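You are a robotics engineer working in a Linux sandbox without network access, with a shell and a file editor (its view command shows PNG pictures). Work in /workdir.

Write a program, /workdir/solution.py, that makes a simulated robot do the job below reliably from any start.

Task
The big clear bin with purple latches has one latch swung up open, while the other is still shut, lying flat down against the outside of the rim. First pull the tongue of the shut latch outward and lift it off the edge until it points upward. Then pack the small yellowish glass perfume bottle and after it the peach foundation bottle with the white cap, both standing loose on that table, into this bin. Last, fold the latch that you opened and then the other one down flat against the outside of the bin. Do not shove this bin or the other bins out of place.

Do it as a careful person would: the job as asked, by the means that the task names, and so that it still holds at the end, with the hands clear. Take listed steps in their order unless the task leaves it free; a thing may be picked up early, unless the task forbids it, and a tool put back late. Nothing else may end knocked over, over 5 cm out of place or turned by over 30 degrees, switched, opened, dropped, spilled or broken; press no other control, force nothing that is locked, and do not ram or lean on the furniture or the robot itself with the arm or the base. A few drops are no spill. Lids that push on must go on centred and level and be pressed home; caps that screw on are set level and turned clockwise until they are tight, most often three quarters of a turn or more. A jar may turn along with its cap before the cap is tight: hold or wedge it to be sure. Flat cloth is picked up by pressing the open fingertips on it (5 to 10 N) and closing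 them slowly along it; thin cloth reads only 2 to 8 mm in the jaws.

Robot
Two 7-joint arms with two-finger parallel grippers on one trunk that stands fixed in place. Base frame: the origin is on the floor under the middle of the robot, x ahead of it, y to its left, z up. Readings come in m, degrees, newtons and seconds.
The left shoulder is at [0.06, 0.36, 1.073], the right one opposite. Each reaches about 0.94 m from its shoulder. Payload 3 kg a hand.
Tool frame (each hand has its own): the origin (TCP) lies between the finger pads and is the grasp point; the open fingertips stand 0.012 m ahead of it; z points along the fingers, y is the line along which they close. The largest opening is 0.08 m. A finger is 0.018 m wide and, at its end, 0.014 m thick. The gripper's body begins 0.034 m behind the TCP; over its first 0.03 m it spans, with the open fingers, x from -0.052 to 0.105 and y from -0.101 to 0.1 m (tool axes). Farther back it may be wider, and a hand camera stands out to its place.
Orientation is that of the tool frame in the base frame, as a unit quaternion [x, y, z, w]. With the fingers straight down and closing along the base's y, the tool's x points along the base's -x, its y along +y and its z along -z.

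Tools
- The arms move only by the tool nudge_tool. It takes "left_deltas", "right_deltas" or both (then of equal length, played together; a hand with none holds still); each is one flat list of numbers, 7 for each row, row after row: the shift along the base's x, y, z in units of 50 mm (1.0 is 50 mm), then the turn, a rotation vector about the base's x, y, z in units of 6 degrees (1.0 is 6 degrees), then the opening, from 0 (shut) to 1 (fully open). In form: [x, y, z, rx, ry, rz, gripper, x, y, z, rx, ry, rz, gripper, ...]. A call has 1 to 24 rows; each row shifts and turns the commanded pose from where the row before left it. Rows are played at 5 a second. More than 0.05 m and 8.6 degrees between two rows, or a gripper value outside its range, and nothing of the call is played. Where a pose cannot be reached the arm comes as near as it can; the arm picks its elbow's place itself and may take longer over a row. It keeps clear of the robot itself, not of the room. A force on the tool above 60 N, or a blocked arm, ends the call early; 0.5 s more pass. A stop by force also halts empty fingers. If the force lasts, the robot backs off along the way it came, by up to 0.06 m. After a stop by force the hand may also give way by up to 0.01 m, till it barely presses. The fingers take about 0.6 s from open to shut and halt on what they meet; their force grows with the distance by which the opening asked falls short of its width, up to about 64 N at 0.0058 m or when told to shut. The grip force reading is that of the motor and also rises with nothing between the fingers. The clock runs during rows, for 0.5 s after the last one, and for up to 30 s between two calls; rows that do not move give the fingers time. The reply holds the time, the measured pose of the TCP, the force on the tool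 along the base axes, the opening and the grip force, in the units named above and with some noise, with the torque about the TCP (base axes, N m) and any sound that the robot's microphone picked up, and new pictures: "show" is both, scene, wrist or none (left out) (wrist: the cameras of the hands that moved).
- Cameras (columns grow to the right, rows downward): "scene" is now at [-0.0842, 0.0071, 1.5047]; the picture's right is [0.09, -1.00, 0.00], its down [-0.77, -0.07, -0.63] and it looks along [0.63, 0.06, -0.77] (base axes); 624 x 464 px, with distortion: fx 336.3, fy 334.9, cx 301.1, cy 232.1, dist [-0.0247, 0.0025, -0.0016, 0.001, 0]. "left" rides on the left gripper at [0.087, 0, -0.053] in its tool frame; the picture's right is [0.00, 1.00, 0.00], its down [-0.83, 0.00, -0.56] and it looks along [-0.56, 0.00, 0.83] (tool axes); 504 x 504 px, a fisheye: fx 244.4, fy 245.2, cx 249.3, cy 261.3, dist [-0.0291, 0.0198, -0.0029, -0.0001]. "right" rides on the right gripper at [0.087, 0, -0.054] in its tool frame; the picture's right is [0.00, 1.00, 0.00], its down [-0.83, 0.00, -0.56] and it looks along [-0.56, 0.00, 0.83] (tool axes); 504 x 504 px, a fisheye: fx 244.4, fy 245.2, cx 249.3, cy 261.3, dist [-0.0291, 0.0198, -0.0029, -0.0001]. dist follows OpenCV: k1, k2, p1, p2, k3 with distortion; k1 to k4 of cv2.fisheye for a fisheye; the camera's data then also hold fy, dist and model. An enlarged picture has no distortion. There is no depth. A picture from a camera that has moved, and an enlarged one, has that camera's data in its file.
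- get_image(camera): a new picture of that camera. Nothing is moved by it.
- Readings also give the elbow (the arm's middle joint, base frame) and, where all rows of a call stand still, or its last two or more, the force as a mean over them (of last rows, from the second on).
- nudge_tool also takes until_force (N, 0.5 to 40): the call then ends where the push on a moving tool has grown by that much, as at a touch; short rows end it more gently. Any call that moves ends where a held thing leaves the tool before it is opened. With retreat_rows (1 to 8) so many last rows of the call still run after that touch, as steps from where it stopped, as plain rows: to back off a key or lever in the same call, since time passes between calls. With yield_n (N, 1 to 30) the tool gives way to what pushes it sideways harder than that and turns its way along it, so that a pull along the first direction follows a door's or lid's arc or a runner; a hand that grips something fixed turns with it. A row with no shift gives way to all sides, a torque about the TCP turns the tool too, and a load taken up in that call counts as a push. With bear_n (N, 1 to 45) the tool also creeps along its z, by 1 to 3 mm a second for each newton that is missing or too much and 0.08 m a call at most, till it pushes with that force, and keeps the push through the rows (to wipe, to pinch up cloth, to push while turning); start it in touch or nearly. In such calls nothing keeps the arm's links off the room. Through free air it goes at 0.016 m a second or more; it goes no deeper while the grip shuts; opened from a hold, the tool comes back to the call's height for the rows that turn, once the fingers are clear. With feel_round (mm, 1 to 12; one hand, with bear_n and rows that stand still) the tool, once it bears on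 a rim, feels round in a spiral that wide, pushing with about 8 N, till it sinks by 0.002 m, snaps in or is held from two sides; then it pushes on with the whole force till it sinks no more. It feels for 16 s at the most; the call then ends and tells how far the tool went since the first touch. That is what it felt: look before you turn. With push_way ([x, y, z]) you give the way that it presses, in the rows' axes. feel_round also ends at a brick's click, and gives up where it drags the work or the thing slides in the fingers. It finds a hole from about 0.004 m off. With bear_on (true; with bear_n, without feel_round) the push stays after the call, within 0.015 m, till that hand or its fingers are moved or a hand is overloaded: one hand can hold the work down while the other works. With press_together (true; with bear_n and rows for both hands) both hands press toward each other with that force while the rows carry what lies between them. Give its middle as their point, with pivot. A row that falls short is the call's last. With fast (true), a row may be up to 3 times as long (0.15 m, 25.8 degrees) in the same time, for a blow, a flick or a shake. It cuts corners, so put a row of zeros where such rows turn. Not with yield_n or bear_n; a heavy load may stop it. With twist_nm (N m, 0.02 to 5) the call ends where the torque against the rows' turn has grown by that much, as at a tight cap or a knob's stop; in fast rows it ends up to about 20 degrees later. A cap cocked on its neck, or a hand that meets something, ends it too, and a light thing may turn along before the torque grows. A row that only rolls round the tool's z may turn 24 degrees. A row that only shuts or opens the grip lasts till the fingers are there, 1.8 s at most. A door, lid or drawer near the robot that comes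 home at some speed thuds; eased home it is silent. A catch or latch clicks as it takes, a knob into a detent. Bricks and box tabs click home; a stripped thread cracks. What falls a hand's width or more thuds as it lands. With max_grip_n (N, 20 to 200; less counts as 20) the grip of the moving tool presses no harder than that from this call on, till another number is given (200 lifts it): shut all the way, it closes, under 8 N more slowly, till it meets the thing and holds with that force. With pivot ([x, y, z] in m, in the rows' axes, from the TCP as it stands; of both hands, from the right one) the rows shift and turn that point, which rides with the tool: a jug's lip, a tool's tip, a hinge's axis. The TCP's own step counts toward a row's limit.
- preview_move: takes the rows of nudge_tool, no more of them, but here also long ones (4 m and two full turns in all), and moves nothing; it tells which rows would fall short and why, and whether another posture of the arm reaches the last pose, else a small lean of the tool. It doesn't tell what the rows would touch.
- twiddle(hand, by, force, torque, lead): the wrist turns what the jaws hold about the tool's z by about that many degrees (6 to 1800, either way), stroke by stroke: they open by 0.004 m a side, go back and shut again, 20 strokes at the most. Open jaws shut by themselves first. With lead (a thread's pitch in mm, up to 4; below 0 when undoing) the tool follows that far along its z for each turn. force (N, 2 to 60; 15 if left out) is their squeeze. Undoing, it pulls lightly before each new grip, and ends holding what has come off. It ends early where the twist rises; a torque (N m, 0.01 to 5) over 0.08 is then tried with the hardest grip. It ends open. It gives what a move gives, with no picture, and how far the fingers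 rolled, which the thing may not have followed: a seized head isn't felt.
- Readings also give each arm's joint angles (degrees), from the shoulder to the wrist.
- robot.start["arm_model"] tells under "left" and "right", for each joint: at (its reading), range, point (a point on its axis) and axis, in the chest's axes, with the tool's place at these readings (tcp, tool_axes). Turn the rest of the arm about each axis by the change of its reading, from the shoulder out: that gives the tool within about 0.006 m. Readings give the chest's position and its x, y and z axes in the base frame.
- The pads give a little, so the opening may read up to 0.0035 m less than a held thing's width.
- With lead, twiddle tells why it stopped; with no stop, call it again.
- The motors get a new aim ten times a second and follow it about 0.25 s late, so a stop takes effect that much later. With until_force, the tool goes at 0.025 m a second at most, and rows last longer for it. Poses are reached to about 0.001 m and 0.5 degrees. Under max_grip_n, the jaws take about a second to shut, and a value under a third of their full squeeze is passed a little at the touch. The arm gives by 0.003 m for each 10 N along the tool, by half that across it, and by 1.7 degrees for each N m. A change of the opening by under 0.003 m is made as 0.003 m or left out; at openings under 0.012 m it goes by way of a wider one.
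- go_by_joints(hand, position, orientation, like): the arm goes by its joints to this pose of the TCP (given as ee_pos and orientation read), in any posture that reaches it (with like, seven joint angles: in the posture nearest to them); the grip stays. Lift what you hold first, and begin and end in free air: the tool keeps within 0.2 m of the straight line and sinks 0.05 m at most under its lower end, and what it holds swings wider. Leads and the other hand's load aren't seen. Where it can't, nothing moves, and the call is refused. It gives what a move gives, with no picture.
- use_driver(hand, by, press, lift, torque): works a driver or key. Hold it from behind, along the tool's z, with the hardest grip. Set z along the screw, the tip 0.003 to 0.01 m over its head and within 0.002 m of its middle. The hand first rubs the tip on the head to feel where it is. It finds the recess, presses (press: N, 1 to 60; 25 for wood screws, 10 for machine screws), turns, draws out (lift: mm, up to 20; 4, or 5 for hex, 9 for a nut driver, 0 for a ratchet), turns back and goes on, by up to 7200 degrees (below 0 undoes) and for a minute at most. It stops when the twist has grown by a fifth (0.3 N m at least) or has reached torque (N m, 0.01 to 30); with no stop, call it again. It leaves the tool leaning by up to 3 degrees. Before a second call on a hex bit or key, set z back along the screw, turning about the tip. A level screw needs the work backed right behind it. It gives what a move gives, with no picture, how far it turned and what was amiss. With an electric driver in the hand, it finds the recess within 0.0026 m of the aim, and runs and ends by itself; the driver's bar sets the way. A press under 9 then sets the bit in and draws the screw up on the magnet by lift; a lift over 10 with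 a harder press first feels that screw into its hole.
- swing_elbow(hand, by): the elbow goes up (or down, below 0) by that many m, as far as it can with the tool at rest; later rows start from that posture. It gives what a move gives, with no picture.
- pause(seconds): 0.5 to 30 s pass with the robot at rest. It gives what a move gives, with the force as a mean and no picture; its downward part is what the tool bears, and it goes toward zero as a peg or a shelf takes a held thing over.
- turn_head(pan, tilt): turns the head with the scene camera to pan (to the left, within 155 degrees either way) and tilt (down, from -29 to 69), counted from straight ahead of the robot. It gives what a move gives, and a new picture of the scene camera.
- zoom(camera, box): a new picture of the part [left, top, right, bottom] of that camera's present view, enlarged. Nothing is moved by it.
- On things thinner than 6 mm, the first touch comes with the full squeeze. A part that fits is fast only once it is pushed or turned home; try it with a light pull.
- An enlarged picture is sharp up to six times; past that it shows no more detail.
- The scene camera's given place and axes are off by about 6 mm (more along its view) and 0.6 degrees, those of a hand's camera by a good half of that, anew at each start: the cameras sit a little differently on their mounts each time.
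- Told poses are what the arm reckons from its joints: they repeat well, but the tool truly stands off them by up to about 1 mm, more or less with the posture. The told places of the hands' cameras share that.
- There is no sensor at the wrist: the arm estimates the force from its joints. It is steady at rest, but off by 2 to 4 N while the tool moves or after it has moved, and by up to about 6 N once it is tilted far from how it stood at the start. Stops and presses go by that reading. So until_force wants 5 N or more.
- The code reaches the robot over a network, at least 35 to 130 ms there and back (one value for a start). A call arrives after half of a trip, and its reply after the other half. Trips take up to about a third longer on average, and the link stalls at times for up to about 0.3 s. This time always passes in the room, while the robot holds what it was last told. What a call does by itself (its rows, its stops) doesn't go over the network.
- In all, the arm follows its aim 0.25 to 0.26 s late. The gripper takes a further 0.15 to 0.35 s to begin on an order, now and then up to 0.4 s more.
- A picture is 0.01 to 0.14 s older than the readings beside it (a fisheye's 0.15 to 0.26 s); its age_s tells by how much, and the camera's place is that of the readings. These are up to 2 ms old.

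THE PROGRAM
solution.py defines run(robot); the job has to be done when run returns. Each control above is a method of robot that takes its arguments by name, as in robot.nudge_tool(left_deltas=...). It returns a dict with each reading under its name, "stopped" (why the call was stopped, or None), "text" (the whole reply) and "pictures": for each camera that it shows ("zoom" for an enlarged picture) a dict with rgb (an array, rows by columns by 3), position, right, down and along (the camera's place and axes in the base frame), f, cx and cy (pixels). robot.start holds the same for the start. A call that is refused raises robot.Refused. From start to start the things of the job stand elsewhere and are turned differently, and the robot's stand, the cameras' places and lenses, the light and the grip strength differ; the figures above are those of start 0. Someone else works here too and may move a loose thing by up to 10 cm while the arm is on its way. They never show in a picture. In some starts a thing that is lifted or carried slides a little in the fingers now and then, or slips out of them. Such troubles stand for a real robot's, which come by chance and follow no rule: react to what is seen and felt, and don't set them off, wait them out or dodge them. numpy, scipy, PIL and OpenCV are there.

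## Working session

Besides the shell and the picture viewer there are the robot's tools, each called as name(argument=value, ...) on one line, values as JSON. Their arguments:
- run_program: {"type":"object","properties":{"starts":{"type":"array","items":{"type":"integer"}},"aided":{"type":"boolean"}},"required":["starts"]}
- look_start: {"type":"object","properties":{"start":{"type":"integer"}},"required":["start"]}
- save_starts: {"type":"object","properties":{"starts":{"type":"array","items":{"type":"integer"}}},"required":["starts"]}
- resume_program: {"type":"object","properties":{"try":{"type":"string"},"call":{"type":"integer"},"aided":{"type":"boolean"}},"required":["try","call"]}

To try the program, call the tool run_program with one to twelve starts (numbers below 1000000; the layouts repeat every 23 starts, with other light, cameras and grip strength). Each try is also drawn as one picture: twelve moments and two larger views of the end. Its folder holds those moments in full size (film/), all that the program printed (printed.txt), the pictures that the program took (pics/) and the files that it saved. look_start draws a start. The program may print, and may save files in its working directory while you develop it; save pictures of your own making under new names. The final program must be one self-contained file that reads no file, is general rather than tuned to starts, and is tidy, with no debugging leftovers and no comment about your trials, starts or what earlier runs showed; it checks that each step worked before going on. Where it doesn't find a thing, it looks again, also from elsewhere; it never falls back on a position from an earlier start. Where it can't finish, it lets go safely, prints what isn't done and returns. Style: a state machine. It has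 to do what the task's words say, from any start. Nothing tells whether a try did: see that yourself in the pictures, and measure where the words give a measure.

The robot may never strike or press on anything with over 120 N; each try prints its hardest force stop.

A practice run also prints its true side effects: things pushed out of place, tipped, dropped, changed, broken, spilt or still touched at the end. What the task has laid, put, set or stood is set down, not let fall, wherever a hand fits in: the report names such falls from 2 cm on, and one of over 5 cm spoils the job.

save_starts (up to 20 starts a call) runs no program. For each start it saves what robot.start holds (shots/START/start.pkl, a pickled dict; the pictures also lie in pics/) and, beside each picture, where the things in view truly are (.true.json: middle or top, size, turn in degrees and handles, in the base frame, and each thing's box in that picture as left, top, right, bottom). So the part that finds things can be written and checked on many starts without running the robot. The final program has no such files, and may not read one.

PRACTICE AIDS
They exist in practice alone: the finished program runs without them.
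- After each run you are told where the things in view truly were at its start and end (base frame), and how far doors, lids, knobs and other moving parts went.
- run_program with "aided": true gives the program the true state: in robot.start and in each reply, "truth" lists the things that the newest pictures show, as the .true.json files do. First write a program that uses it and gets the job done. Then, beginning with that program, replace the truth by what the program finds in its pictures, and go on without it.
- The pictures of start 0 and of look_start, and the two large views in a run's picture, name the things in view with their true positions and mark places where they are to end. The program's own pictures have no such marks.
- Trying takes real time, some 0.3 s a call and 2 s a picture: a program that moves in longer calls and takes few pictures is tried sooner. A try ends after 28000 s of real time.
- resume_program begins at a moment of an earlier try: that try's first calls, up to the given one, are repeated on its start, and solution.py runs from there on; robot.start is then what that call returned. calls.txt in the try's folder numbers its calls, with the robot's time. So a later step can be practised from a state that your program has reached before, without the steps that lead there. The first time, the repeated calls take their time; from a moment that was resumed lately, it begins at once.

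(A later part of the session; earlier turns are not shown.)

run_program(starts=[1,2,5,7,12,15,18,19,22,13], aided=true)

```text
start 1: the program ran to its end; ended at 65 s after 59 calls; force stops 0; side effects: none; picture: runs/010_start1/film.png
truly, at the start (base frame, m): purple bin latch middle [0.72, 0.071, 0.918], turned to 0.0 degrees (shut 0.0, open 180.0); slim perfume bottle middle [0.638, 0.015, 0.794], turned -141.0 degrees; brow kit bin middle [0.707, 0.259, 0.839], turned 4.0 degrees; peach foundation bottle middle [0.599, -0.31, 0.808], turned 139.0 degrees; purple bin latch middle [0.693, 0.446, 0.934], turned to 180.0 degrees (shut 0.0, open 180.0); white brow kit middle [0.939, -0.081, 0.815], turned 101.0 degrees; navy brow kit middle [0.745, 0.167, 0.831], turned 112.0 degrees; cream brow kit middle [0.933, -0.075, 0.797], turned -92.0 degrees; white brow kit middle [0.981, -0.075, 0.836], turned 71.0 degrees
truly, at the end (base frame, m): purple bin latch middle [0.72, 0.071, 0.918], turned to 0.0 degrees (shut 0.0, open 180.0); slim perfume bottle middle [0.638, 0.015, 0.794], turned -141.0 degrees; brow kit bin middle [0.707, 0.259, 0.839], turned 4.0 degrees; peach foundation bottle middle [0.599, -0.31, 0.808], turned 139.0 degrees; purple bin latch middle [0.693, 0.446, 0.934], turned to 180.0 degrees (shut 0.0, open 180.0); cream brow kit middle [0.733, 0.315, 0.795], turned 115.0 degrees; cream brow kit middle [0.662, 0.32, 0.795], turned 112.0 degrees; mascara bag middle [0.647, 0.338, 0.771], turned 95.0 degrees; mascara bag middle [0.755, 0.346, 0.771], turned 95.0 degrees; navy brow kit middle [0.745, 0.167, 0.831], turned 112.0 degrees; mascara bag middle [0.66, 0.172, 0.807], turned 91.0 degrees; silver mascara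 middle [0.897, 0.455, 0.869], turned 21.0 degrees; mascara bag middle [0.766, 0.178, 0.807], turned 94.0 degrees; mascara bag middle [0.659, 0.173, 0.771], turned 94.0 degrees; mascara bag middle [0.767, 0.18, 0.771], turned 95.0 degrees; silver mascara middle [0.941, 0.453, 0.869], turned 65.0 degrees
truly, parts that move: purple bin latch turns from 0 (shut) to 180 (open) degrees: 0 at the start, 0 to 0 on the way, 0 at the end; purple bin latch turns from 0 (shut) to 180 (open) degrees: 180 at the start, 180 to 180 on the way, 180 at the end
cannot left [0.716 0.507 1.015] -0.002
cannot right [0.72  0.071 1.001] 0.006
cannot right [0.72  0.071 1.001] 0.006
cannot right [0.741 0.04  1.021] -0.008
cannot right [0.752 0.014 1.015] -0.005

start 2: the program ran to its end; ended at 46 s after 52 calls; force stops 0; side effects: none; picture: runs/010_start2/film.png
truly, at the start (base frame, m): purple bin latch middle [0.502, -0.426, 0.917], turned to 0.0 degrees (shut 0.0, open 180.0); slim perfume bottle middle [0.391, -0.733, 0.794], turned -149.0 degrees; brow kit bin middle [0.645, -0.305, 0.839], turned -50.0 degrees; peach foundation bottle middle [0.252, -0.696, 0.808], turned -75.0 degrees; purple bin latch middle [0.789, -0.184, 0.934], turned to 180.0 degrees (shut 0.0, open 180.0)
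truly, at the end (base frame, m): purple bin latch middle [0.502, -0.426, 0.917], turned to 0.0 degrees (shut 0.0, open 180.0); slim perfume bottle middle [0.391, -0.733, 0.794], turned -149.0 degrees; brow kit bin middle [0.645, -0.305, 0.839], turned -50.0 degrees; peach foundation bottle middle [0.252, -0.696, 0.808], turned -75.0 degrees; purple bin latch middle [0.789, -0.184, 0.934], turned to 180.0 degrees (shut 0.0, open 180.0); cream brow kit middle [0.706, -0.293, 0.795], turned 61.0 degrees; cream brow kit middle [0.669, -0.233, 0.795], turned 58.0 degrees; mascara bag middle [0.745, -0.293, 0.771], turned 41.0 degrees; mascara bag middle [0.674, -0.21, 0.771], turned 41.0 degrees; navy brow kit middle [0.594, -0.39, 0.831], turned 58.0 degrees; mascara bag middle [0.547, -0.319, 0.807], turned 37.0 degrees; mascara bag middle [0.615, -0.401, 0.807], turned 41.0 degrees; mascara bag middle [0.548, -0.317, 0.771], turned 40.0 degrees; mascara bag middle [0.617, -0.4, 0.771], turned 41.0 degrees; silver mascara middle [0.977, -0.326, 0.869], turned -27.0 degrees; blush lip balm middle [0.759, -0.548, 0.842], turned -51.0 degrees
truly, parts that move: purple bin latch turns from 0 (shut) to 180 (open) degrees: 0 at the start, 0 to 0 on the way, 0 at the end; purple bin latch turns from 0 (shut) to 180 (open) degrees: 180 at the start, 180 to 180 on the way, 180 at the end
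cannot left [ 0.789 -0.184  1.001] -0.113
cannot left [ 0.789 -0.184  1.001] -0.113
cannot left [ 0.826 -0.177  1.021] -0.224
cannot left [ 0.818 -0.16   1.021] -0.157
cannot left [ 0.802 -0.149  1.021] -0.081
cannot left [ 0.816 -0.125  1.015] -0.086
cannot left [ 0.852 -0.167  1.015] -0.296

start 5: the program ran to its end; ended at 55 s after 53 calls; force stops 0; side effects: none; picture: runs/010_start5/film.png
truly, at the start (base frame, m): purple bin latch middle [0.726, 0.125, 0.91], turned to 0.0 degrees (shut 0.0, open 180.0); slim perfume bottle middle [0.792, -0.26, 0.786], turned -115.0 degrees; brow kit bin middle [0.71, 0.313, 0.831], turned 5.0 degrees; peach foundation bottle middle [0.833, -0.167, 0.8], turned 17.0 degrees; purple bin latch middle [0.694, 0.5, 0.927], turned to 180.0 degrees (shut 0.0, open 180.0); cream brow kit middle [0.664, 0.374, 0.787], turned 112.0 degrees; mascara bag middle [0.664, 0.225, 0.799], turned 92.0 degrees; mascara bag middle [0.649, 0.391, 0.763], turned 96.0 degrees; cream brow kit middle [0.736, 0.369, 0.787], turned 116.0 degrees; navy brow kit middle [0.749, 0.221, 0.823], turned 113.0 degrees
truly, at the end (base frame, m): purple bin latch middle [0.726, 0.125, 0.91], turned to 0.0 degrees (shut 0.0, open 180.0); slim perfume bottle middle [0.792, -0.26, 0.786], turned -115.0 degrees; brow kit bin middle [0.71, 0.313, 0.831], turned 5.0 degrees; peach foundation bottle middle [0.833, -0.167, 0.8], turned 17.0 degrees; purple bin latch middle [0.694, 0.5, 0.927], turned to 180.0 degrees (shut 0.0, open 180.0); cream brow kit middle [0.736, 0.369, 0.787], turned 116.0 degrees; cream brow kit middle [0.664, 0.374, 0.787], turned 112.0 degrees; silver mascara middle [0.87, 0.499, 0.862], turned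 24.0 degrees; mascara bag middle [0.649, 0.391, 0.763], turned 96.0 degrees; mascara bag middle [0.757, 0.4, 0.763], turned 96.0 degrees; navy brow kit middle [0.749, 0.221, 0.823], turned 113.0 degrees; mascara bag middle [0.664, 0.225, 0.799], turned 92.0 degrees; mascara bag middle [0.77, 0.232, 0.799], turned 95.0 degrees; silver mascara middle [0.915, 0.499, 0.862], turned 68.0 degrees; black mascara middle [0.856, 0.583, 0.84], turned -137.0 degrees; mascara bag middle [0.663, 0.226, 0.763], turned 94.0 degrees
truly, parts that move: purple bin latch turns from 0 (shut) to 180 (open) degrees: 0 at the start, 0 to 0 on the way, 0 at the end; purple bin latch turns from 0 (shut) to 180 (open) degrees: 180 at the start, 180 to 180 on the way, 180 at the end
cannot left [0.716 0.561 1.007] -0.025
cannot right [0.726 0.125 0.993] -0.027
cannot right [0.726 0.125 0.993] -0.027
cannot right [0.747 0.094 1.013] -0.036
cannot right [0.758 0.069 1.007] -0.029
cannot right [ 0.833 -0.167  0.991] -0.0
cannot right [ 0.833 -0.167  0.991] -0.0

start 7: the program ran to its end; ended at 56 s after 59 calls; force stops 0; side effects: none; picture: runs/010_start7/film.png
truly, at the start (base frame, m): purple bin latch middle [0.689, 0.168, 0.905], turned to 0.0 degrees (shut 0.0, open 180.0); slim perfume bottle middle [0.75, -0.004, 0.781], turned -151.0 degrees; brow kit bin middle [0.671, 0.355, 0.826], turned 5.0 degrees; peach foundation bottle middle [0.652, -0.246, 0.795], turned 114.0 degrees; purple bin latch middle [0.654, 0.543, 0.922], turned to 180.0 degrees (shut 0.0, open 180.0)
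truly, at the end (base frame, m): purple bin latch middle [0.689, 0.168, 0.905], turned to 0.0 degrees (shut 0.0, open 180.0); slim perfume bottle middle [0.75, -0.004, 0.781], turned -151.0 degrees; brow kit bin middle [0.671, 0.355, 0.826], turned 5.0 degrees; peach foundation bottle middle [0.652, -0.246, 0.795], turned 114.0 degrees; purple bin latch middle [0.654, 0.543, 0.922], turned to 180.0 degrees (shut 0.0, open 180.0); cream brow kit middle [0.696, 0.412, 0.782], turned 116.0 degrees; cream brow kit middle [0.625, 0.416, 0.782], turned 113.0 degrees; silver mascara middle [0.83, 0.543, 0.856], turned 24.0 degrees; mascara bag middle [0.718, 0.444, 0.758], turned 96.0 degrees; mascara bag middle [0.609, 0.433, 0.758], turned 96.0 degrees; navy brow kit middle [0.711, 0.264, 0.818], turned 113.0 degrees; mascara bag middle [0.626, 0.267, 0.794], turned 92.0 degrees; mascara bag middle [0.732, 0.276, 0.794], turned 96.0 degrees; silver mascara middle [0.875, 0.544, 0.856], turned 68.0 degrees; black mascara middle [0.815, 0.627, 0.834], turned -136.0 degrees; mascara bag middle [0.625, 0.269, 0.758], turned 95.0 degrees
truly, parts that move: purple bin latch turns from 0 (shut) to 180 (open) degrees: 0 at the start, 0 to 0 on the way, 0 at the end; purple bin latch turns from 0 (shut) to 180 (open) degrees: 180 at the start, 180 to 180 on the way, 180 at the end
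cannot left [0.676 0.604 1.002] -0.013
cannot right [0.689 0.168 0.988] -0.024
cannot right [0.689 0.168 0.988] -0.024
cannot right [0.711 0.137 1.008] -0.024
cannot right [0.722 0.112 1.002] -0.01

start 12: the program ran to its end; ended at 56 s after 56 calls; force stops 0; side effects: none; picture: runs/010_start12/film.png
truly, at the start (base frame, m): purple bin latch middle [0.757, 0.0, 0.915], turned to 0.0 degrees (shut 0.0, open 180.0); slim perfume bottle middle [0.621, -0.497, 0.792], turned 75.0 degrees; brow kit bin middle [0.768, 0.187, 0.837], turned -4.0 degrees; peach foundation bottle middle [0.719, -0.408, 0.806], turned -81.0 degrees; purple bin latch middle [0.78, 0.375, 0.932], turned to 180.0 degrees (shut 0.0, open 180.0); cream brow kit middle [0.732, 0.254, 0.793], turned 104.0 degrees; mascara bag middle [0.719, 0.274, 0.769], turned 87.0 degrees; mascara bag middle [0.71, 0.107, 0.805], turned 83.0 degrees; cream brow kit middle [0.802, 0.24, 0.793], turned 108.0 degrees; navy brow kit middle [0.794, 0.091, 0.829], turned 104.0 degrees; mascara bag middle [0.709, 0.109, 0.769], turned 86.0 degrees
truly, at the end (base frame, m): purple bin latch middle [0.757, 0.0, 0.915], turned to 0.0 degrees (shut 0.0, open 180.0); slim perfume bottle middle [0.621, -0.497, 0.792], turned 75.0 degrees; brow kit bin middle [0.768, 0.187, 0.837], turned -4.0 degrees; peach foundation bottle middle [0.719, -0.408, 0.806], turned -81.0 degrees; purple bin latch middle [0.78, 0.375, 0.932], turned to 180.0 degrees (shut 0.0, open 180.0); cream brow kit middle [0.802, 0.24, 0.793], turned 108.0 degrees; cream brow kit middle [0.732, 0.254, 0.793], turned 104.0 degrees; silver mascara middle [0.954, 0.349, 0.867], turned 16.0 degrees; mascara bag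 middle [0.719, 0.274, 0.769], turned 87.0 degrees; mascara bag middle [0.828, 0.267, 0.769], turned 87.0 degrees; navy brow kit middle [0.794, 0.091, 0.829], turned 104.0 degrees; mascara bag middle [0.71, 0.107, 0.805], turned 83.0 degrees; mascara bag middle [0.817, 0.099, 0.805], turned 87.0 degrees; silver mascara middle [0.998, 0.342, 0.867], turned 60.0 degrees; black mascara middle [0.952, 0.433, 0.845], turned -145.0 degrees; mascara bag middle [0.709, 0.109, 0.769], turned 86.0 degrees
truly, parts that move: purple bin latch turns from 0 (shut) to 180 (open) degrees: 0 at the start, 0 to 0 on the way, 0 at the end; purple bin latch turns from 0 (shut) to 180 (open) degrees: 180 at the start, 180 to 180 on the way, 180 at the end
cannot left [0.801 0.406 1.019] -0.023
cannot left [0.811 0.432 1.013] -0.083
cannot right [ 0.757 -0.     0.999] 0.01
cannot right [ 0.757 -0.     0.999] 0.01
cannot right [ 0.774 -0.034  1.019] 0.0
cannot right [ 0.781 -0.06   1.013] 0.006

start 15: the program ran to its end; ended at 69 s after 71 calls; force stops 0; side effects: none; picture: runs/010_start15/film.png
truly, at the start (base frame, m): purple bin latch middle [0.654, 0.014, 0.911], turned to 0.0 degrees (shut 0.0, open 180.0); slim perfume bottle middle [0.564, -0.407, 0.787], turned -80.0 degrees; brow kit bin middle [0.67, 0.201, 0.832], turned -5.0 degrees; peach foundation bottle middle [0.765, -0.323, 0.801], turned -171.0 degrees; purple bin latch middle [0.685, 0.389, 0.928], turned to 180.0 degrees (shut 0.0, open 180.0); cream brow kit middle [0.635, 0.269, 0.788], turned 103.0 degrees; mascara bag middle [0.61, 0.122, 0.8], turned 82.0 degrees
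truly, at the end (base frame, m): purple bin latch middle [0.654, 0.014, 0.911], turned to 0.0 degrees (shut 0.0, open 180.0); slim perfume bottle middle [0.564, -0.407, 0.787], turned -80.0 degrees; brow kit bin middle [0.67, 0.201, 0.832], turned -5.0 degrees; peach foundation bottle middle [0.765, -0.323, 0.801], turned -171.0 degrees; purple bin latch middle [0.685, 0.389, 0.928], turned to 180.0 degrees (shut 0.0, open 180.0); cream brow kit middle [0.704, 0.253, 0.788], turned 107.0 degrees; cream brow kit middle [0.635, 0.269, 0.788], turned 103.0 degrees; mascara bag middle [0.622, 0.288, 0.764], turned 86.0 degrees; mascara bag middle [0.731, 0.28, 0.764], turned 86.0 degrees; navy brow kit middle [0.693, 0.104, 0.824], turned 103.0 degrees; mascara bag middle [0.61, 0.122, 0.8], turned 82.0 degrees; mascara bag middle [0.716, 0.112, 0.8], turned 86.0 degrees; silver mascara middle [0.927, 0.36, 0.863], turned 16.0 degrees; mascara bag middle [0.609, 0.124, 0.764], turned 85.0 degrees; mascara bag middle [0.717, 0.114, 0.764], turned 86.0 degrees; silver mascara middle [0.971, 0.353, 0.863], turned 60.0 degrees
truly, parts that move: purple bin latch turns from 0 (shut) to 180 (open) degrees: 0 at the start, 0 to 0 on the way, 0 at the end; purple bin latch turns from 0 (shut) to 180 (open) degrees: 180 at the start, 180 to 180 on the way, 180 at the end
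cannot left [0.717 0.445 1.008] -0.002

start 18: the program ran to its end; ended at 56 s after 59 calls; force stops 0; side effects: none; picture: runs/010_start18/film.png
truly, at the start (base frame, m): purple bin latch middle [0.722, 0.104, 0.914], turned to 0.0 degrees (shut 0.0, open 180.0); slim perfume bottle middle [0.836, -0.3, 0.791], turned -16.0 degrees; brow kit bin middle [0.718, 0.292, 0.836], turned 1.0 degrees; peach foundation bottle middle [0.671, -0.248, 0.805], turned 68.0 degrees; purple bin latch middle [0.713, 0.48, 0.931], turned to 180.0 degrees (shut 0.0, open 180.0); cream brow kit middle [0.676, 0.356, 0.792], turned 109.0 degrees
truly, at the end (base frame, m): purple bin latch middle [0.722, 0.104, 0.914], turned to 0.0 degrees (shut 0.0, open 180.0); slim perfume bottle middle [0.836, -0.3, 0.791], turned -16.0 degrees; brow kit bin middle [0.718, 0.292, 0.836], turned 1.0 degrees; peach foundation bottle middle [0.671, -0.248, 0.805], turned 68.0 degrees; purple bin latch middle [0.713, 0.48, 0.931], turned to 180.0 degrees (shut 0.0, open 180.0); cream brow kit middle [0.747, 0.347, 0.792], turned 113.0 degrees; cream brow kit middle [0.676, 0.356, 0.792], turned 109.0 degrees; silver mascara middle [0.888, 0.469, 0.866], turned 21.0 degrees; mascara bag middle [0.661, 0.374, 0.768], turned 92.0 degrees; mascara bag middle [0.77, 0.377, 0.768], turned 92.0 degrees; navy brow kit middle [0.752, 0.198, 0.828], turned 109.0 degrees; mascara bag middle [0.667, 0.207, 0.804], turned 88.0 degrees; mascara bag middle [0.773, 0.209, 0.804], turned 92.0 degrees; silver mascara middle [0.933, 0.467, 0.866], turned 65.0 degrees; black mascara middle [0.879, 0.554, 0.844], turned -140.0 degrees; mascara bag middle [0.666, 0.209, 0.768],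 turned 91.0 degrees
truly, parts that move: purple bin latch turns from 0 (shut) to 180 (open) degrees: 0 at the start, 0 to 0 on the way, 0 at the end; purple bin latch turns from 0 (shut) to 180 (open) degrees: 180 at the start, 180 to 180 on the way, 180 at the end
cannot left [0.739 0.54  1.012] -0.045
cannot right [0.722 0.104 0.998] -0.013
cannot right [0.722 0.104 0.998] -0.013
cannot right [0.742 0.072 1.018] -0.016
cannot right [0.751 0.046 1.012] -0.004

start 19: the program ran to its end; ended at 63 s after 65 calls; force stops 0; side effects: none; picture: runs/010_start19/film.png
truly, at the start (base frame, m): purple bin latch middle [0.64, 0.071, 0.909], turned to 0.0 degrees (shut 0.0, open 180.0); slim perfume bottle middle [0.646, -0.31, 0.786], turned 153.0 degrees; brow kit bin middle [0.668, 0.257, 0.831], turned -8.0 degrees; peach foundation bottle middle [0.806, -0.096, 0.8], turned -9.0 degrees; purple bin latch middle [0.695, 0.443, 0.926], turned to 180.0 degrees (shut 0.0, open 180.0)
truly, at the end (base frame, m): purple bin latch middle [0.64, 0.071, 0.909], turned to 0.0 degrees (shut 0.0, open 180.0); slim perfume bottle middle [0.646, -0.31, 0.786], turned 153.0 degrees; brow kit bin middle [0.668, 0.257, 0.831], turned -8.0 degrees; peach foundation bottle middle [0.806, -0.096, 0.8], turned -9.0 degrees; purple bin latch middle [0.695, 0.443, 0.926], turned to 180.0 degrees (shut 0.0, open 180.0); cream brow kit middle [0.706, 0.306, 0.787], turned 103.0 degrees; cream brow kit middle [0.637, 0.327, 0.787], turned 99.0 degrees; mascara bag middle [0.734, 0.332, 0.763], turned 82.0 degrees; mascara bag middle [0.626, 0.347, 0.763], turned 82.0 degrees; navy brow kit middle [0.685, 0.159, 0.823], turned 100.0 degrees; mascara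 bag middle [0.603, 0.182, 0.799], turned 79.0 degrees; mascara bag middle [0.708, 0.165, 0.799], turned 82.0 degrees; silver mascara middle [0.916, 0.39, 0.861], turned 17.0 degrees; mascara bag middle [0.602, 0.184, 0.763], turned 81.0 degrees; mascara bag middle [0.71, 0.167, 0.763], turned 82.0 degrees; black mascara middle [0.912, 0.474, 0.839], turned -144.0 degrees
truly, parts that move: purple bin latch turns from 0 (shut) to 180 (open) degrees: 0 at the start, 0 to 0 on the way, 0 at the end; purple bin latch turns from 0 (shut) to 180 (open) degrees: 180 at the start, 180 to 180 on the way, 180 at the end
cannot left [0.731 0.497 1.007] -0.045
cannot right [ 0.806 -0.096  0.991] 0.005
cannot right [ 0.806 -0.096  0.991] 0.005

start 22: the program ran to its end; ended at 64 s after 71 calls; force stops 0; side effects: none; picture: runs/010_start22/film.png
truly, at the start (base frame, m): purple bin latch middle [0.603, 0.075, 0.914], turned to 0.0 degrees (shut 0.0, open 180.0); slim perfume bottle middle [0.577, -0.243, 0.791], turned 6.0 degrees; brow kit bin middle [0.639, 0.26, 0.836], turned -11.0 degrees; peach foundation bottle middle [0.652, -0.276, 0.805], turned -170.0 degrees; purple bin latch middle [0.674, 0.445, 0.931], turned to 180.0 degrees (shut 0.0, open 180.0); cream brow kit middle [0.611, 0.331, 0.792], turned 97.0 degrees; mascara bag middle [0.571, 0.188, 0.804], turned 76.0 degrees; mascara bag middle [0.601, 0.352, 0.768], turned 80.0 degrees
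truly, at the end (base frame, m): purple bin latch middle [0.603, 0.075, 0.914], turned to 0.0 degrees (shut 0.0, open 180.0); slim perfume bottle middle [0.577, -0.243, 0.791], turned 6.0 degrees; brow kit bin middle [0.639, 0.26, 0.836], turned -11.0 degrees; peach foundation bottle middle [0.652, -0.276, 0.805], turned -170.0 degrees; purple bin latch middle [0.674, 0.445, 0.931], turned to 180.0 degrees (shut 0.0, open 180.0); cream brow kit middle [0.679, 0.307, 0.792], turned 100.0 degrees; cream brow kit middle [0.611, 0.331, 0.792], turned 97.0 degrees; mascara bag middle [0.708, 0.332, 0.768], turned 80.0 degrees; mascara bag middle [0.601, 0.352, 0.768], turned 80.0 degrees; navy brow kit middle [0.652, 0.161, 0.828], turned 97.0 degrees; mascara bag middle [0.571, 0.188, 0.804], turned 76.0 degrees; mascara bag middle [0.675, 0.166, 0.804], turned 80.0 degrees; silver mascara middle [0.853, 0.514, 0.866], turned 22.0 degrees; mascara bag middle [0.57, 0.189, 0.768], turned 79.0 degrees; mascara bag middle [0.676, 0.168, 0.768], turned 80.0 degrees; blush lip balm middle [0.875, 0.204, 0.839], turned -3.0 degrees
truly, parts that move: purple bin latch turns from 0 (shut) to 180 (open) degrees: 0 at the start, 0 to 0 on the way, 0 at the end; purple bin latch turns from 0 (shut) to 180 (open) degrees: 180 at the start, 180 to 180 on the way, 180 at the end
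cannot left [0.712 0.498 1.012] -0.034

start 13: the program ran to its end; ended at 59 s after 62 calls; force stops 0; side effects: none; picture: runs/010_start13/film.png
truly, at the start (base frame, m): purple bin latch middle [0.691, 0.099, 0.916], turned to 0.0 degrees (shut 0.0, open 180.0); slim perfume bottle middle [0.718, 0.002, 0.793], turned 134.0 degrees; brow kit bin middle [0.674, 0.286, 0.838], turned 5.0 degrees; peach foundation bottle middle [0.547, -0.059, 0.807], turned 6.0 degrees; purple bin latch middle [0.657, 0.474, 0.933], turned to 180.0 degrees (shut 0.0, open 180.0)
truly, at the end (base frame, m): purple bin latch middle [0.691, 0.099, 0.916], turned to 0.0 degrees (shut 0.0, open 180.0); slim perfume bottle middle [0.718, 0.002, 0.793], turned 134.0 degrees; brow kit bin middle [0.674, 0.286, 0.838], turned 5.0 degrees; peach foundation bottle middle [0.547, -0.059, 0.807], turned 6.0 degrees; purple bin latch middle [0.657, 0.474, 0.933], turned to 180.0 degrees (shut 0.0, open 180.0); cream brow kit middle [0.699, 0.343, 0.794], turned 116.0 degrees; cream brow kit middle [0.628, 0.347, 0.794], turned 113.0 degrees; silver mascara middle [0.833, 0.474, 0.868], turned 24.0 degrees; mascara bag middle [0.612, 0.364, 0.77], turned 96.0 degrees; mascara bag middle [0.721, 0.375, 0.77], turned 96.0 degrees; navy brow kit middle [0.714, 0.195, 0.83], turned 113.0 degrees; mascara bag middle [0.629, 0.198, 0.806], turned 92.0 degrees; mascara bag middle [0.735, 0.207, 0.806], turned 96.0 degrees; silver mascara middle [0.878, 0.475, 0.868], turned 68.0 degrees; black mascara middle [0.818, 0.558, 0.846], turned -136.0 degrees; mascara bag middle [0.627, 0.2, 0.77], turned 95.0 degrees
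truly, parts that move: purple bin latch turns from 0 (shut) to 180 (open) degrees: 0 at the start, 0 to 0 on the way, 0 at the end; purple bin latch turns from 0 (shut) to 180 (open) degrees: 180 at the start, 180 to 180 on the way, 180 at the end
cannot right [0.691 0.099 1.   ] 0.014
cannot right [0.691 0.099 1.   ] 0.014
cannot right [0.713 0.068 1.02 ] 0.004
cannot right [0.724 0.043 1.014] 0.011
```

```bash
cd /workdir && ls && ls src && cat src/a_base.py src/b_picture.py src/c_latch.py
```

```text
col.py
dev.py
e1.py
e2.py
e3.py
e4.py
e5.py
e6.py
e7.py
e8.py
g.py
lib.py
mont.py
ortho.py
pics
pur.py
runs
shots
solution.py
src
start0
t_fit.py
t_pair.py
tr.py
tr2.py
v
a_base.py
b_picture.py
c_latch.py
g_arm.py
"""Open the bin's shut latch, pack two bottles into the bin, fold both latches down."""
from dataclasses import dataclass, replace

import cv2
import numpy as np
from scipy.optimize import least_squares, minimize
from scipy.spatial.transform import Rotation

UP = np.array([0.0, 0.0, 1.0])
MM = 0.001

# The bin and its latches.
HINGE_SPAN = 0.376       # from one hinge to the other
HINGE_HEIGHT = 0.177     # over the table
RIM_HEIGHT = 0.180
RIM_WIDTH = 0.011
BIN_HALF = np.array([0.1285, 0.185])
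LATCH_HALF_WIDTH = 0.045
TONGUE_LENGTH = 0.0223
TONGUE_RADIUS = 0.00185
BARREL_RADIUS = 0.00285

# The hand.
MAX_OPENING = 0.08
FINGERTIP = 0.012        # ahead of the TCP


class Trouble(Exception):
    """A step did not work out."""


# ---------------------------------------------------------------- geometry

def unit(v):
    v = np.asarray(v, float)
    return v / np.linalg.norm(v, axis=-1, keepdims=True)


def turn(axis, degrees):
    return Rotation.from_rotvec(unit(axis) * degrees, degrees=True).as_matrix()


def level(v):
    return np.asarray(v, float) * [1, 1, 0]


def heading(degrees):
    return np.array([np.cos(np.radians(degrees)), np.sin(np.radians(degrees)), 0.0])


def bearing(v):
    return float(np.degrees(np.arctan2(v[1], v[0])))


def hand_down(ahead):
    """Tool axes with the fingers straight down and the camera looking toward `ahead`."""
    x = -unit(level(ahead))
    return np.column_stack([x, np.cross(-UP, x), -UP])


# ---------------------------------------------------------------- pictures

class Picture:
    """A picture with its camera. `mount` (shift, rotation vector) corrects the camera's told pose."""

    def __init__(self, data, mount=np.zeros(6)):
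        self.rgb = data['rgb'].astype(np.float32)
        self.focal = np.array([data['f'], data.get('fy', data['f'])])
        self.centre = np.array([data['cx'], data['cy']])
        self.dist = np.asarray(data.get('dist', np.zeros(5)), float)
        self.fisheye = data.get('model') == 'fisheye'
        self.told_eye = np.asarray(data['position'], float)
        self.told_axes = unit([data['right'], data['down'], data['along']]).T
        self.eye, self.axes = self.pose(mount)

    def pose(self, mount):
        return (self.told_eye + self.told_axes @ mount[:3],
                self.told_axes @ Rotation.from_rotvec(mount[3:]).as_matrix())

    def project(self, points):
        """Pixels of points (..., 3); far outside the picture for those the lens cannot see."""
        x, y, z = np.moveaxis((np.asarray(points) - self.eye) @ self.axes, -1, 0)
        r = np.hypot(x, y) + 1e-12
        angle, k = np.arctan2(r, z), self.dist
        if self.fisheye:
            bent = angle * np.polyval([k[3], k[2], k[1], k[0], 1], angle ** 2)
        else:
            slope = np.tan(np.minimum(angle, 1.2))
            bent = slope * np.polyval([k[4], k[1], k[0], 1], slope ** 2)
        pixels = np.stack([x, y], -1) * (bent / r)[..., None] * self.focal + self.centre
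        return np.where((angle < 1.1)[..., None], pixels, -1000.0)

    def local_rays(self, pixels):
        """Directions of pixels (n, 2) in the camera's own axes."""
        matrix = np.array([[self.focal[0], 0, self.centre[0]], [0, self.focal[1], self.centre[1]], [0, 0, 1]])
        pixels = np.asarray(pixels, float).reshape(-1, 1, 2)
        if self.fisheye:
            flat = cv2.fisheye.undistortPoints(pixels, matrix, self.dist[:4])
        else:
            flat = cv2.undistortPoints(pixels, matrix, self.dist)
        return unit(np.column_stack([flat.reshape(-1, 2), np.ones(len(flat))]))

    def rays(self, pixels):
        return self.local_rays(pixels) @ self.axes.T

    def sample(self, layer, points, outside=0.0):
        """Values of a layer of this picture where the points (..., 3) appear."""
        x, y = np.moveaxis(self.project(points), -1, 0)
        seen = (x >= 0) & (y >= 0) & (x < layer.shape[1] - 1) & (y < layer.shape[0] - 1)
        x, y = np.where(seen, x, 0), np.where(seen, y, 0)
        i, j = y.astype(int), x.astype(int)
        fy, fx = y - i, x - j
        value = ((layer[i, j] * (1 - fx) + layer[i, j + 1] * fx) * (1 - fy)
                 + (layer[i + 1, j] * (1 - fx) + layer[i + 1, j + 1] * fx) * fy)
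        return np.where(seen, value, outside)

    def tints(self, blur=0.7):
        """Layers of log(red / green), log(blue / green) and log(green)."""
        red, green, blue = cv2.split(np.log(cv2.GaussianBlur(self.rgb, (0, 0), blur) + 6))
        return np.dstack([red - green, blue - green, green])


def blobs(mask, least_area):
    """The connected parts of a mask, each as a mask of its own."""
    count, labels, stats, _ = cv2.connectedComponentsWithStats(mask.astype(np.uint8))
    return [labels == i for i in range(1, count) if stats[i, cv2.CC_STAT_AREA] >= least_area]


def centroid(mask):
    return np.array([columns.mean(), rows.mean()])


# ---------------------------------------------------------------- finding the latches

@dataclass
class Latch:
    hinge: np.ndarray    # middle of the hinge
    out: np.ndarray      # level, away from the bin
    angle: float         # 0: shut, hanging down; 180: open, pointing up

    @property
    def ahead(self):
        """Along the hinge, away from the robot."""
        along = np.cross(self.out, UP)
        return along if along @ self.hinge > 0 else -along

    def at(self, out, up):
        return self.hinge + out * self.out + up * UP

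    def tongue(self, radius, angle=None):
        angle = np.radians(self.angle if angle is None else angle)
        return self.at(radius * np.sin(angle), -radius * np.cos(angle))

    def hand(self, dip):
        """Tool axes that point at the bin, `dip` degrees under the level, the camera along the hinge."""
        z = -np.cos(np.radians(dip)) * self.out - np.sin(np.radians(dip)) * UP
        return np.column_stack([-self.ahead, np.cross(z, -self.ahead), z])

    def hull(self):
        a = np.linspace(0, 2 * np.pi, 12, endpoint=False)[:, None]
        ring = np.cos(a) * self.out + np.sin(a) * UP
        section = np.vstack([self.hinge + BARREL_RADIUS * ring,
                             self.tongue(TONGUE_LENGTH - TONGUE_RADIUS) + TONGUE_RADIUS * ring])
        side = LATCH_HALF_WIDTH * np.cross(self.out, UP)
        return np.vstack([section - side, section + side])


def purple_layer(picture):
    """How purple each pixel is, against the picture's overall colour cast."""
    tints = picture.tints()
    lit = picture.rgb.max(2) > 30
    if not lit.any():
        return np.zeros(lit.shape, np.float32)
    red, blue = (tints[..., i] - np.median(tints[..., i][lit]) for i in (0, 1))
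    return np.minimum(red, blue) - 0.5 * np.maximum(red - 2 * blue, 0)


def find_latch_pair(pictures):
    """Rough places of two purple things a bin's length apart, or None."""
    eyes, rays, weights, owners = [], [], [], []
    for index, picture in enumerate(pictures):
        purple = purple_layer(picture)
        parts = [(np.sum(purple[part] - 0.1), part) for part in blobs(purple > 0.13, 10)]
        for strength, part in sorted(parts, key=lambda item: -item[0])[:8]:
            ray = picture.rays(centroid(part))[0]
            if ray[2] < -0.2:
                eyes.append(picture.eye)
                rays.append(ray)
                weights.append(min(1.0, np.sqrt(strength / 15)))
                owners.append(index)
    if len(rays) < 3:
        return None
    eyes, rays, weights, owners = map(np.array, (eyes, rays, weights, owners))
    best, pair = 1.5, None
    for z in np.arange(0.75, 1.1, 0.004):
        points = eyes + rays * ((z - eyes[:, 2]) / rays[:, 2])[:, None]
        apart = np.linalg.norm(points[:, None] - points[None], axis=2)
        votes = weights * np.exp(-(apart / 0.025) ** 2)
        middles = votes @ points / votes.sum(1)[:, None]
        support = sum(votes[:, owners == index].max(1) for index in set(owners))
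        support = support * (np.linalg.norm(level(middles), axis=1) < 1.2)
        span = np.linalg.norm(middles[:, None] - middles[None], axis=2)
        score = 2 * np.sqrt(np.outer(support, support)) * np.exp(-((span - HINGE_SPAN) / 0.03) ** 2)
        i, j = np.unravel_index(np.argmax(score), score.shape)
        if score[i, j] > best:
            best, pair = score[i, j], (middles[i], middles[j])
    return pair


def latch_outline(picture, near, within):
    """Camera-frame rays around the largest purple patch that lies toward a point, or None."""
    purple = purple_layer(picture)
    patches = cv2.morphologyEx((purple > 0.12).astype(np.uint8), cv2.MORPH_OPEN, np.ones((3, 3)))
    parts = blobs(cv2.morphologyEx(patches, cv2.MORPH_CLOSE, np.ones((7, 7))), 150)
    parts = [part for part in parts if np.percentile(purple[part], 80) > 0.22
             and np.linalg.norm(np.cross(picture.rays(centroid(part))[0], near - picture.eye)) < within]
    if not parts:
        return None
    part = max(parts, key=lambda p: purple[p].sum())
    part = part & (purple > max(0.12, 0.4 * np.median(purple[part])))
    corners = cv2.convexHull(cv2.findNonZero(part.astype(np.uint8)))
    return picture.local_rays(corners)


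def fit_latch(sightings, guess, mount, calibrate):
    """Fit the latch's hull to its outlines in some pictures; with `calibrate` the camera's mount too.

    Outline and hull are compared by how far they extend in each of many directions.
    Returns the latch, the mount and the typical misfit in pixels.
    """
    a = np.linspace(0, 2 * np.pi, 24, endpoint=False)
    views = []
    for picture, rays in sightings:
        along = unit(rays.mean(0))
        first = np.linalg.svd(rays - rays @ along[:, None] * along)[2][0]
        fan = np.outer(first, np.cos(a)) + np.outer(np.cross(along, first), np.sin(a))
        views.append((picture, along, fan, (rays @ fan / (rays @ along)[:, None]).max(0)))

    def unpack(x):
        latch = Latch(guess.hinge + x[:3] * MM, heading(bearing(guess.out) + x[3]), x[4])
        return latch, np.concatenate([x[6:9] * MM, np.radians(x[9:12])]) if calibrate else mount

    def misfit(x):
        latch, trial = unpack(x)
        hull, errors = latch.hull(), []
        for picture, along, fan, extent in views:
            eye, axes = picture.pose(trial)
            rays = (hull - eye) @ axes
            errors.append(((rays @ fan / (rays @ along)[:, None]).max(0) - extent) * picture.focal[0] + x[5])
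        return np.concatenate(errors)

    def cost(x):
        priors = [x[:3] / 100, [x[3] / 20, x[5]], x[6:9] / 2, x[9:12] / 0.2]
        return np.concatenate([misfit(x), *priors])

    extra = np.concatenate([mount[:3] / MM, np.degrees(mount[3:])]) if calibrate else []
    fits = [least_squares(cost, np.concatenate([[0, 0, 0, 0, angle, 0], extra]), loss='soft_l1',
                          f_scale=1.0, max_nfev=40) for angle in guess_angles(guess)]
    x = min(fits, key=lambda fit: fit.cost).x
    return *unpack(x), float(np.mean(np.abs(misfit(x))))


def guess_angles(guess):
    return [0.0, 90.0, 180.0] if guess.angle is None else [guess.angle]
```

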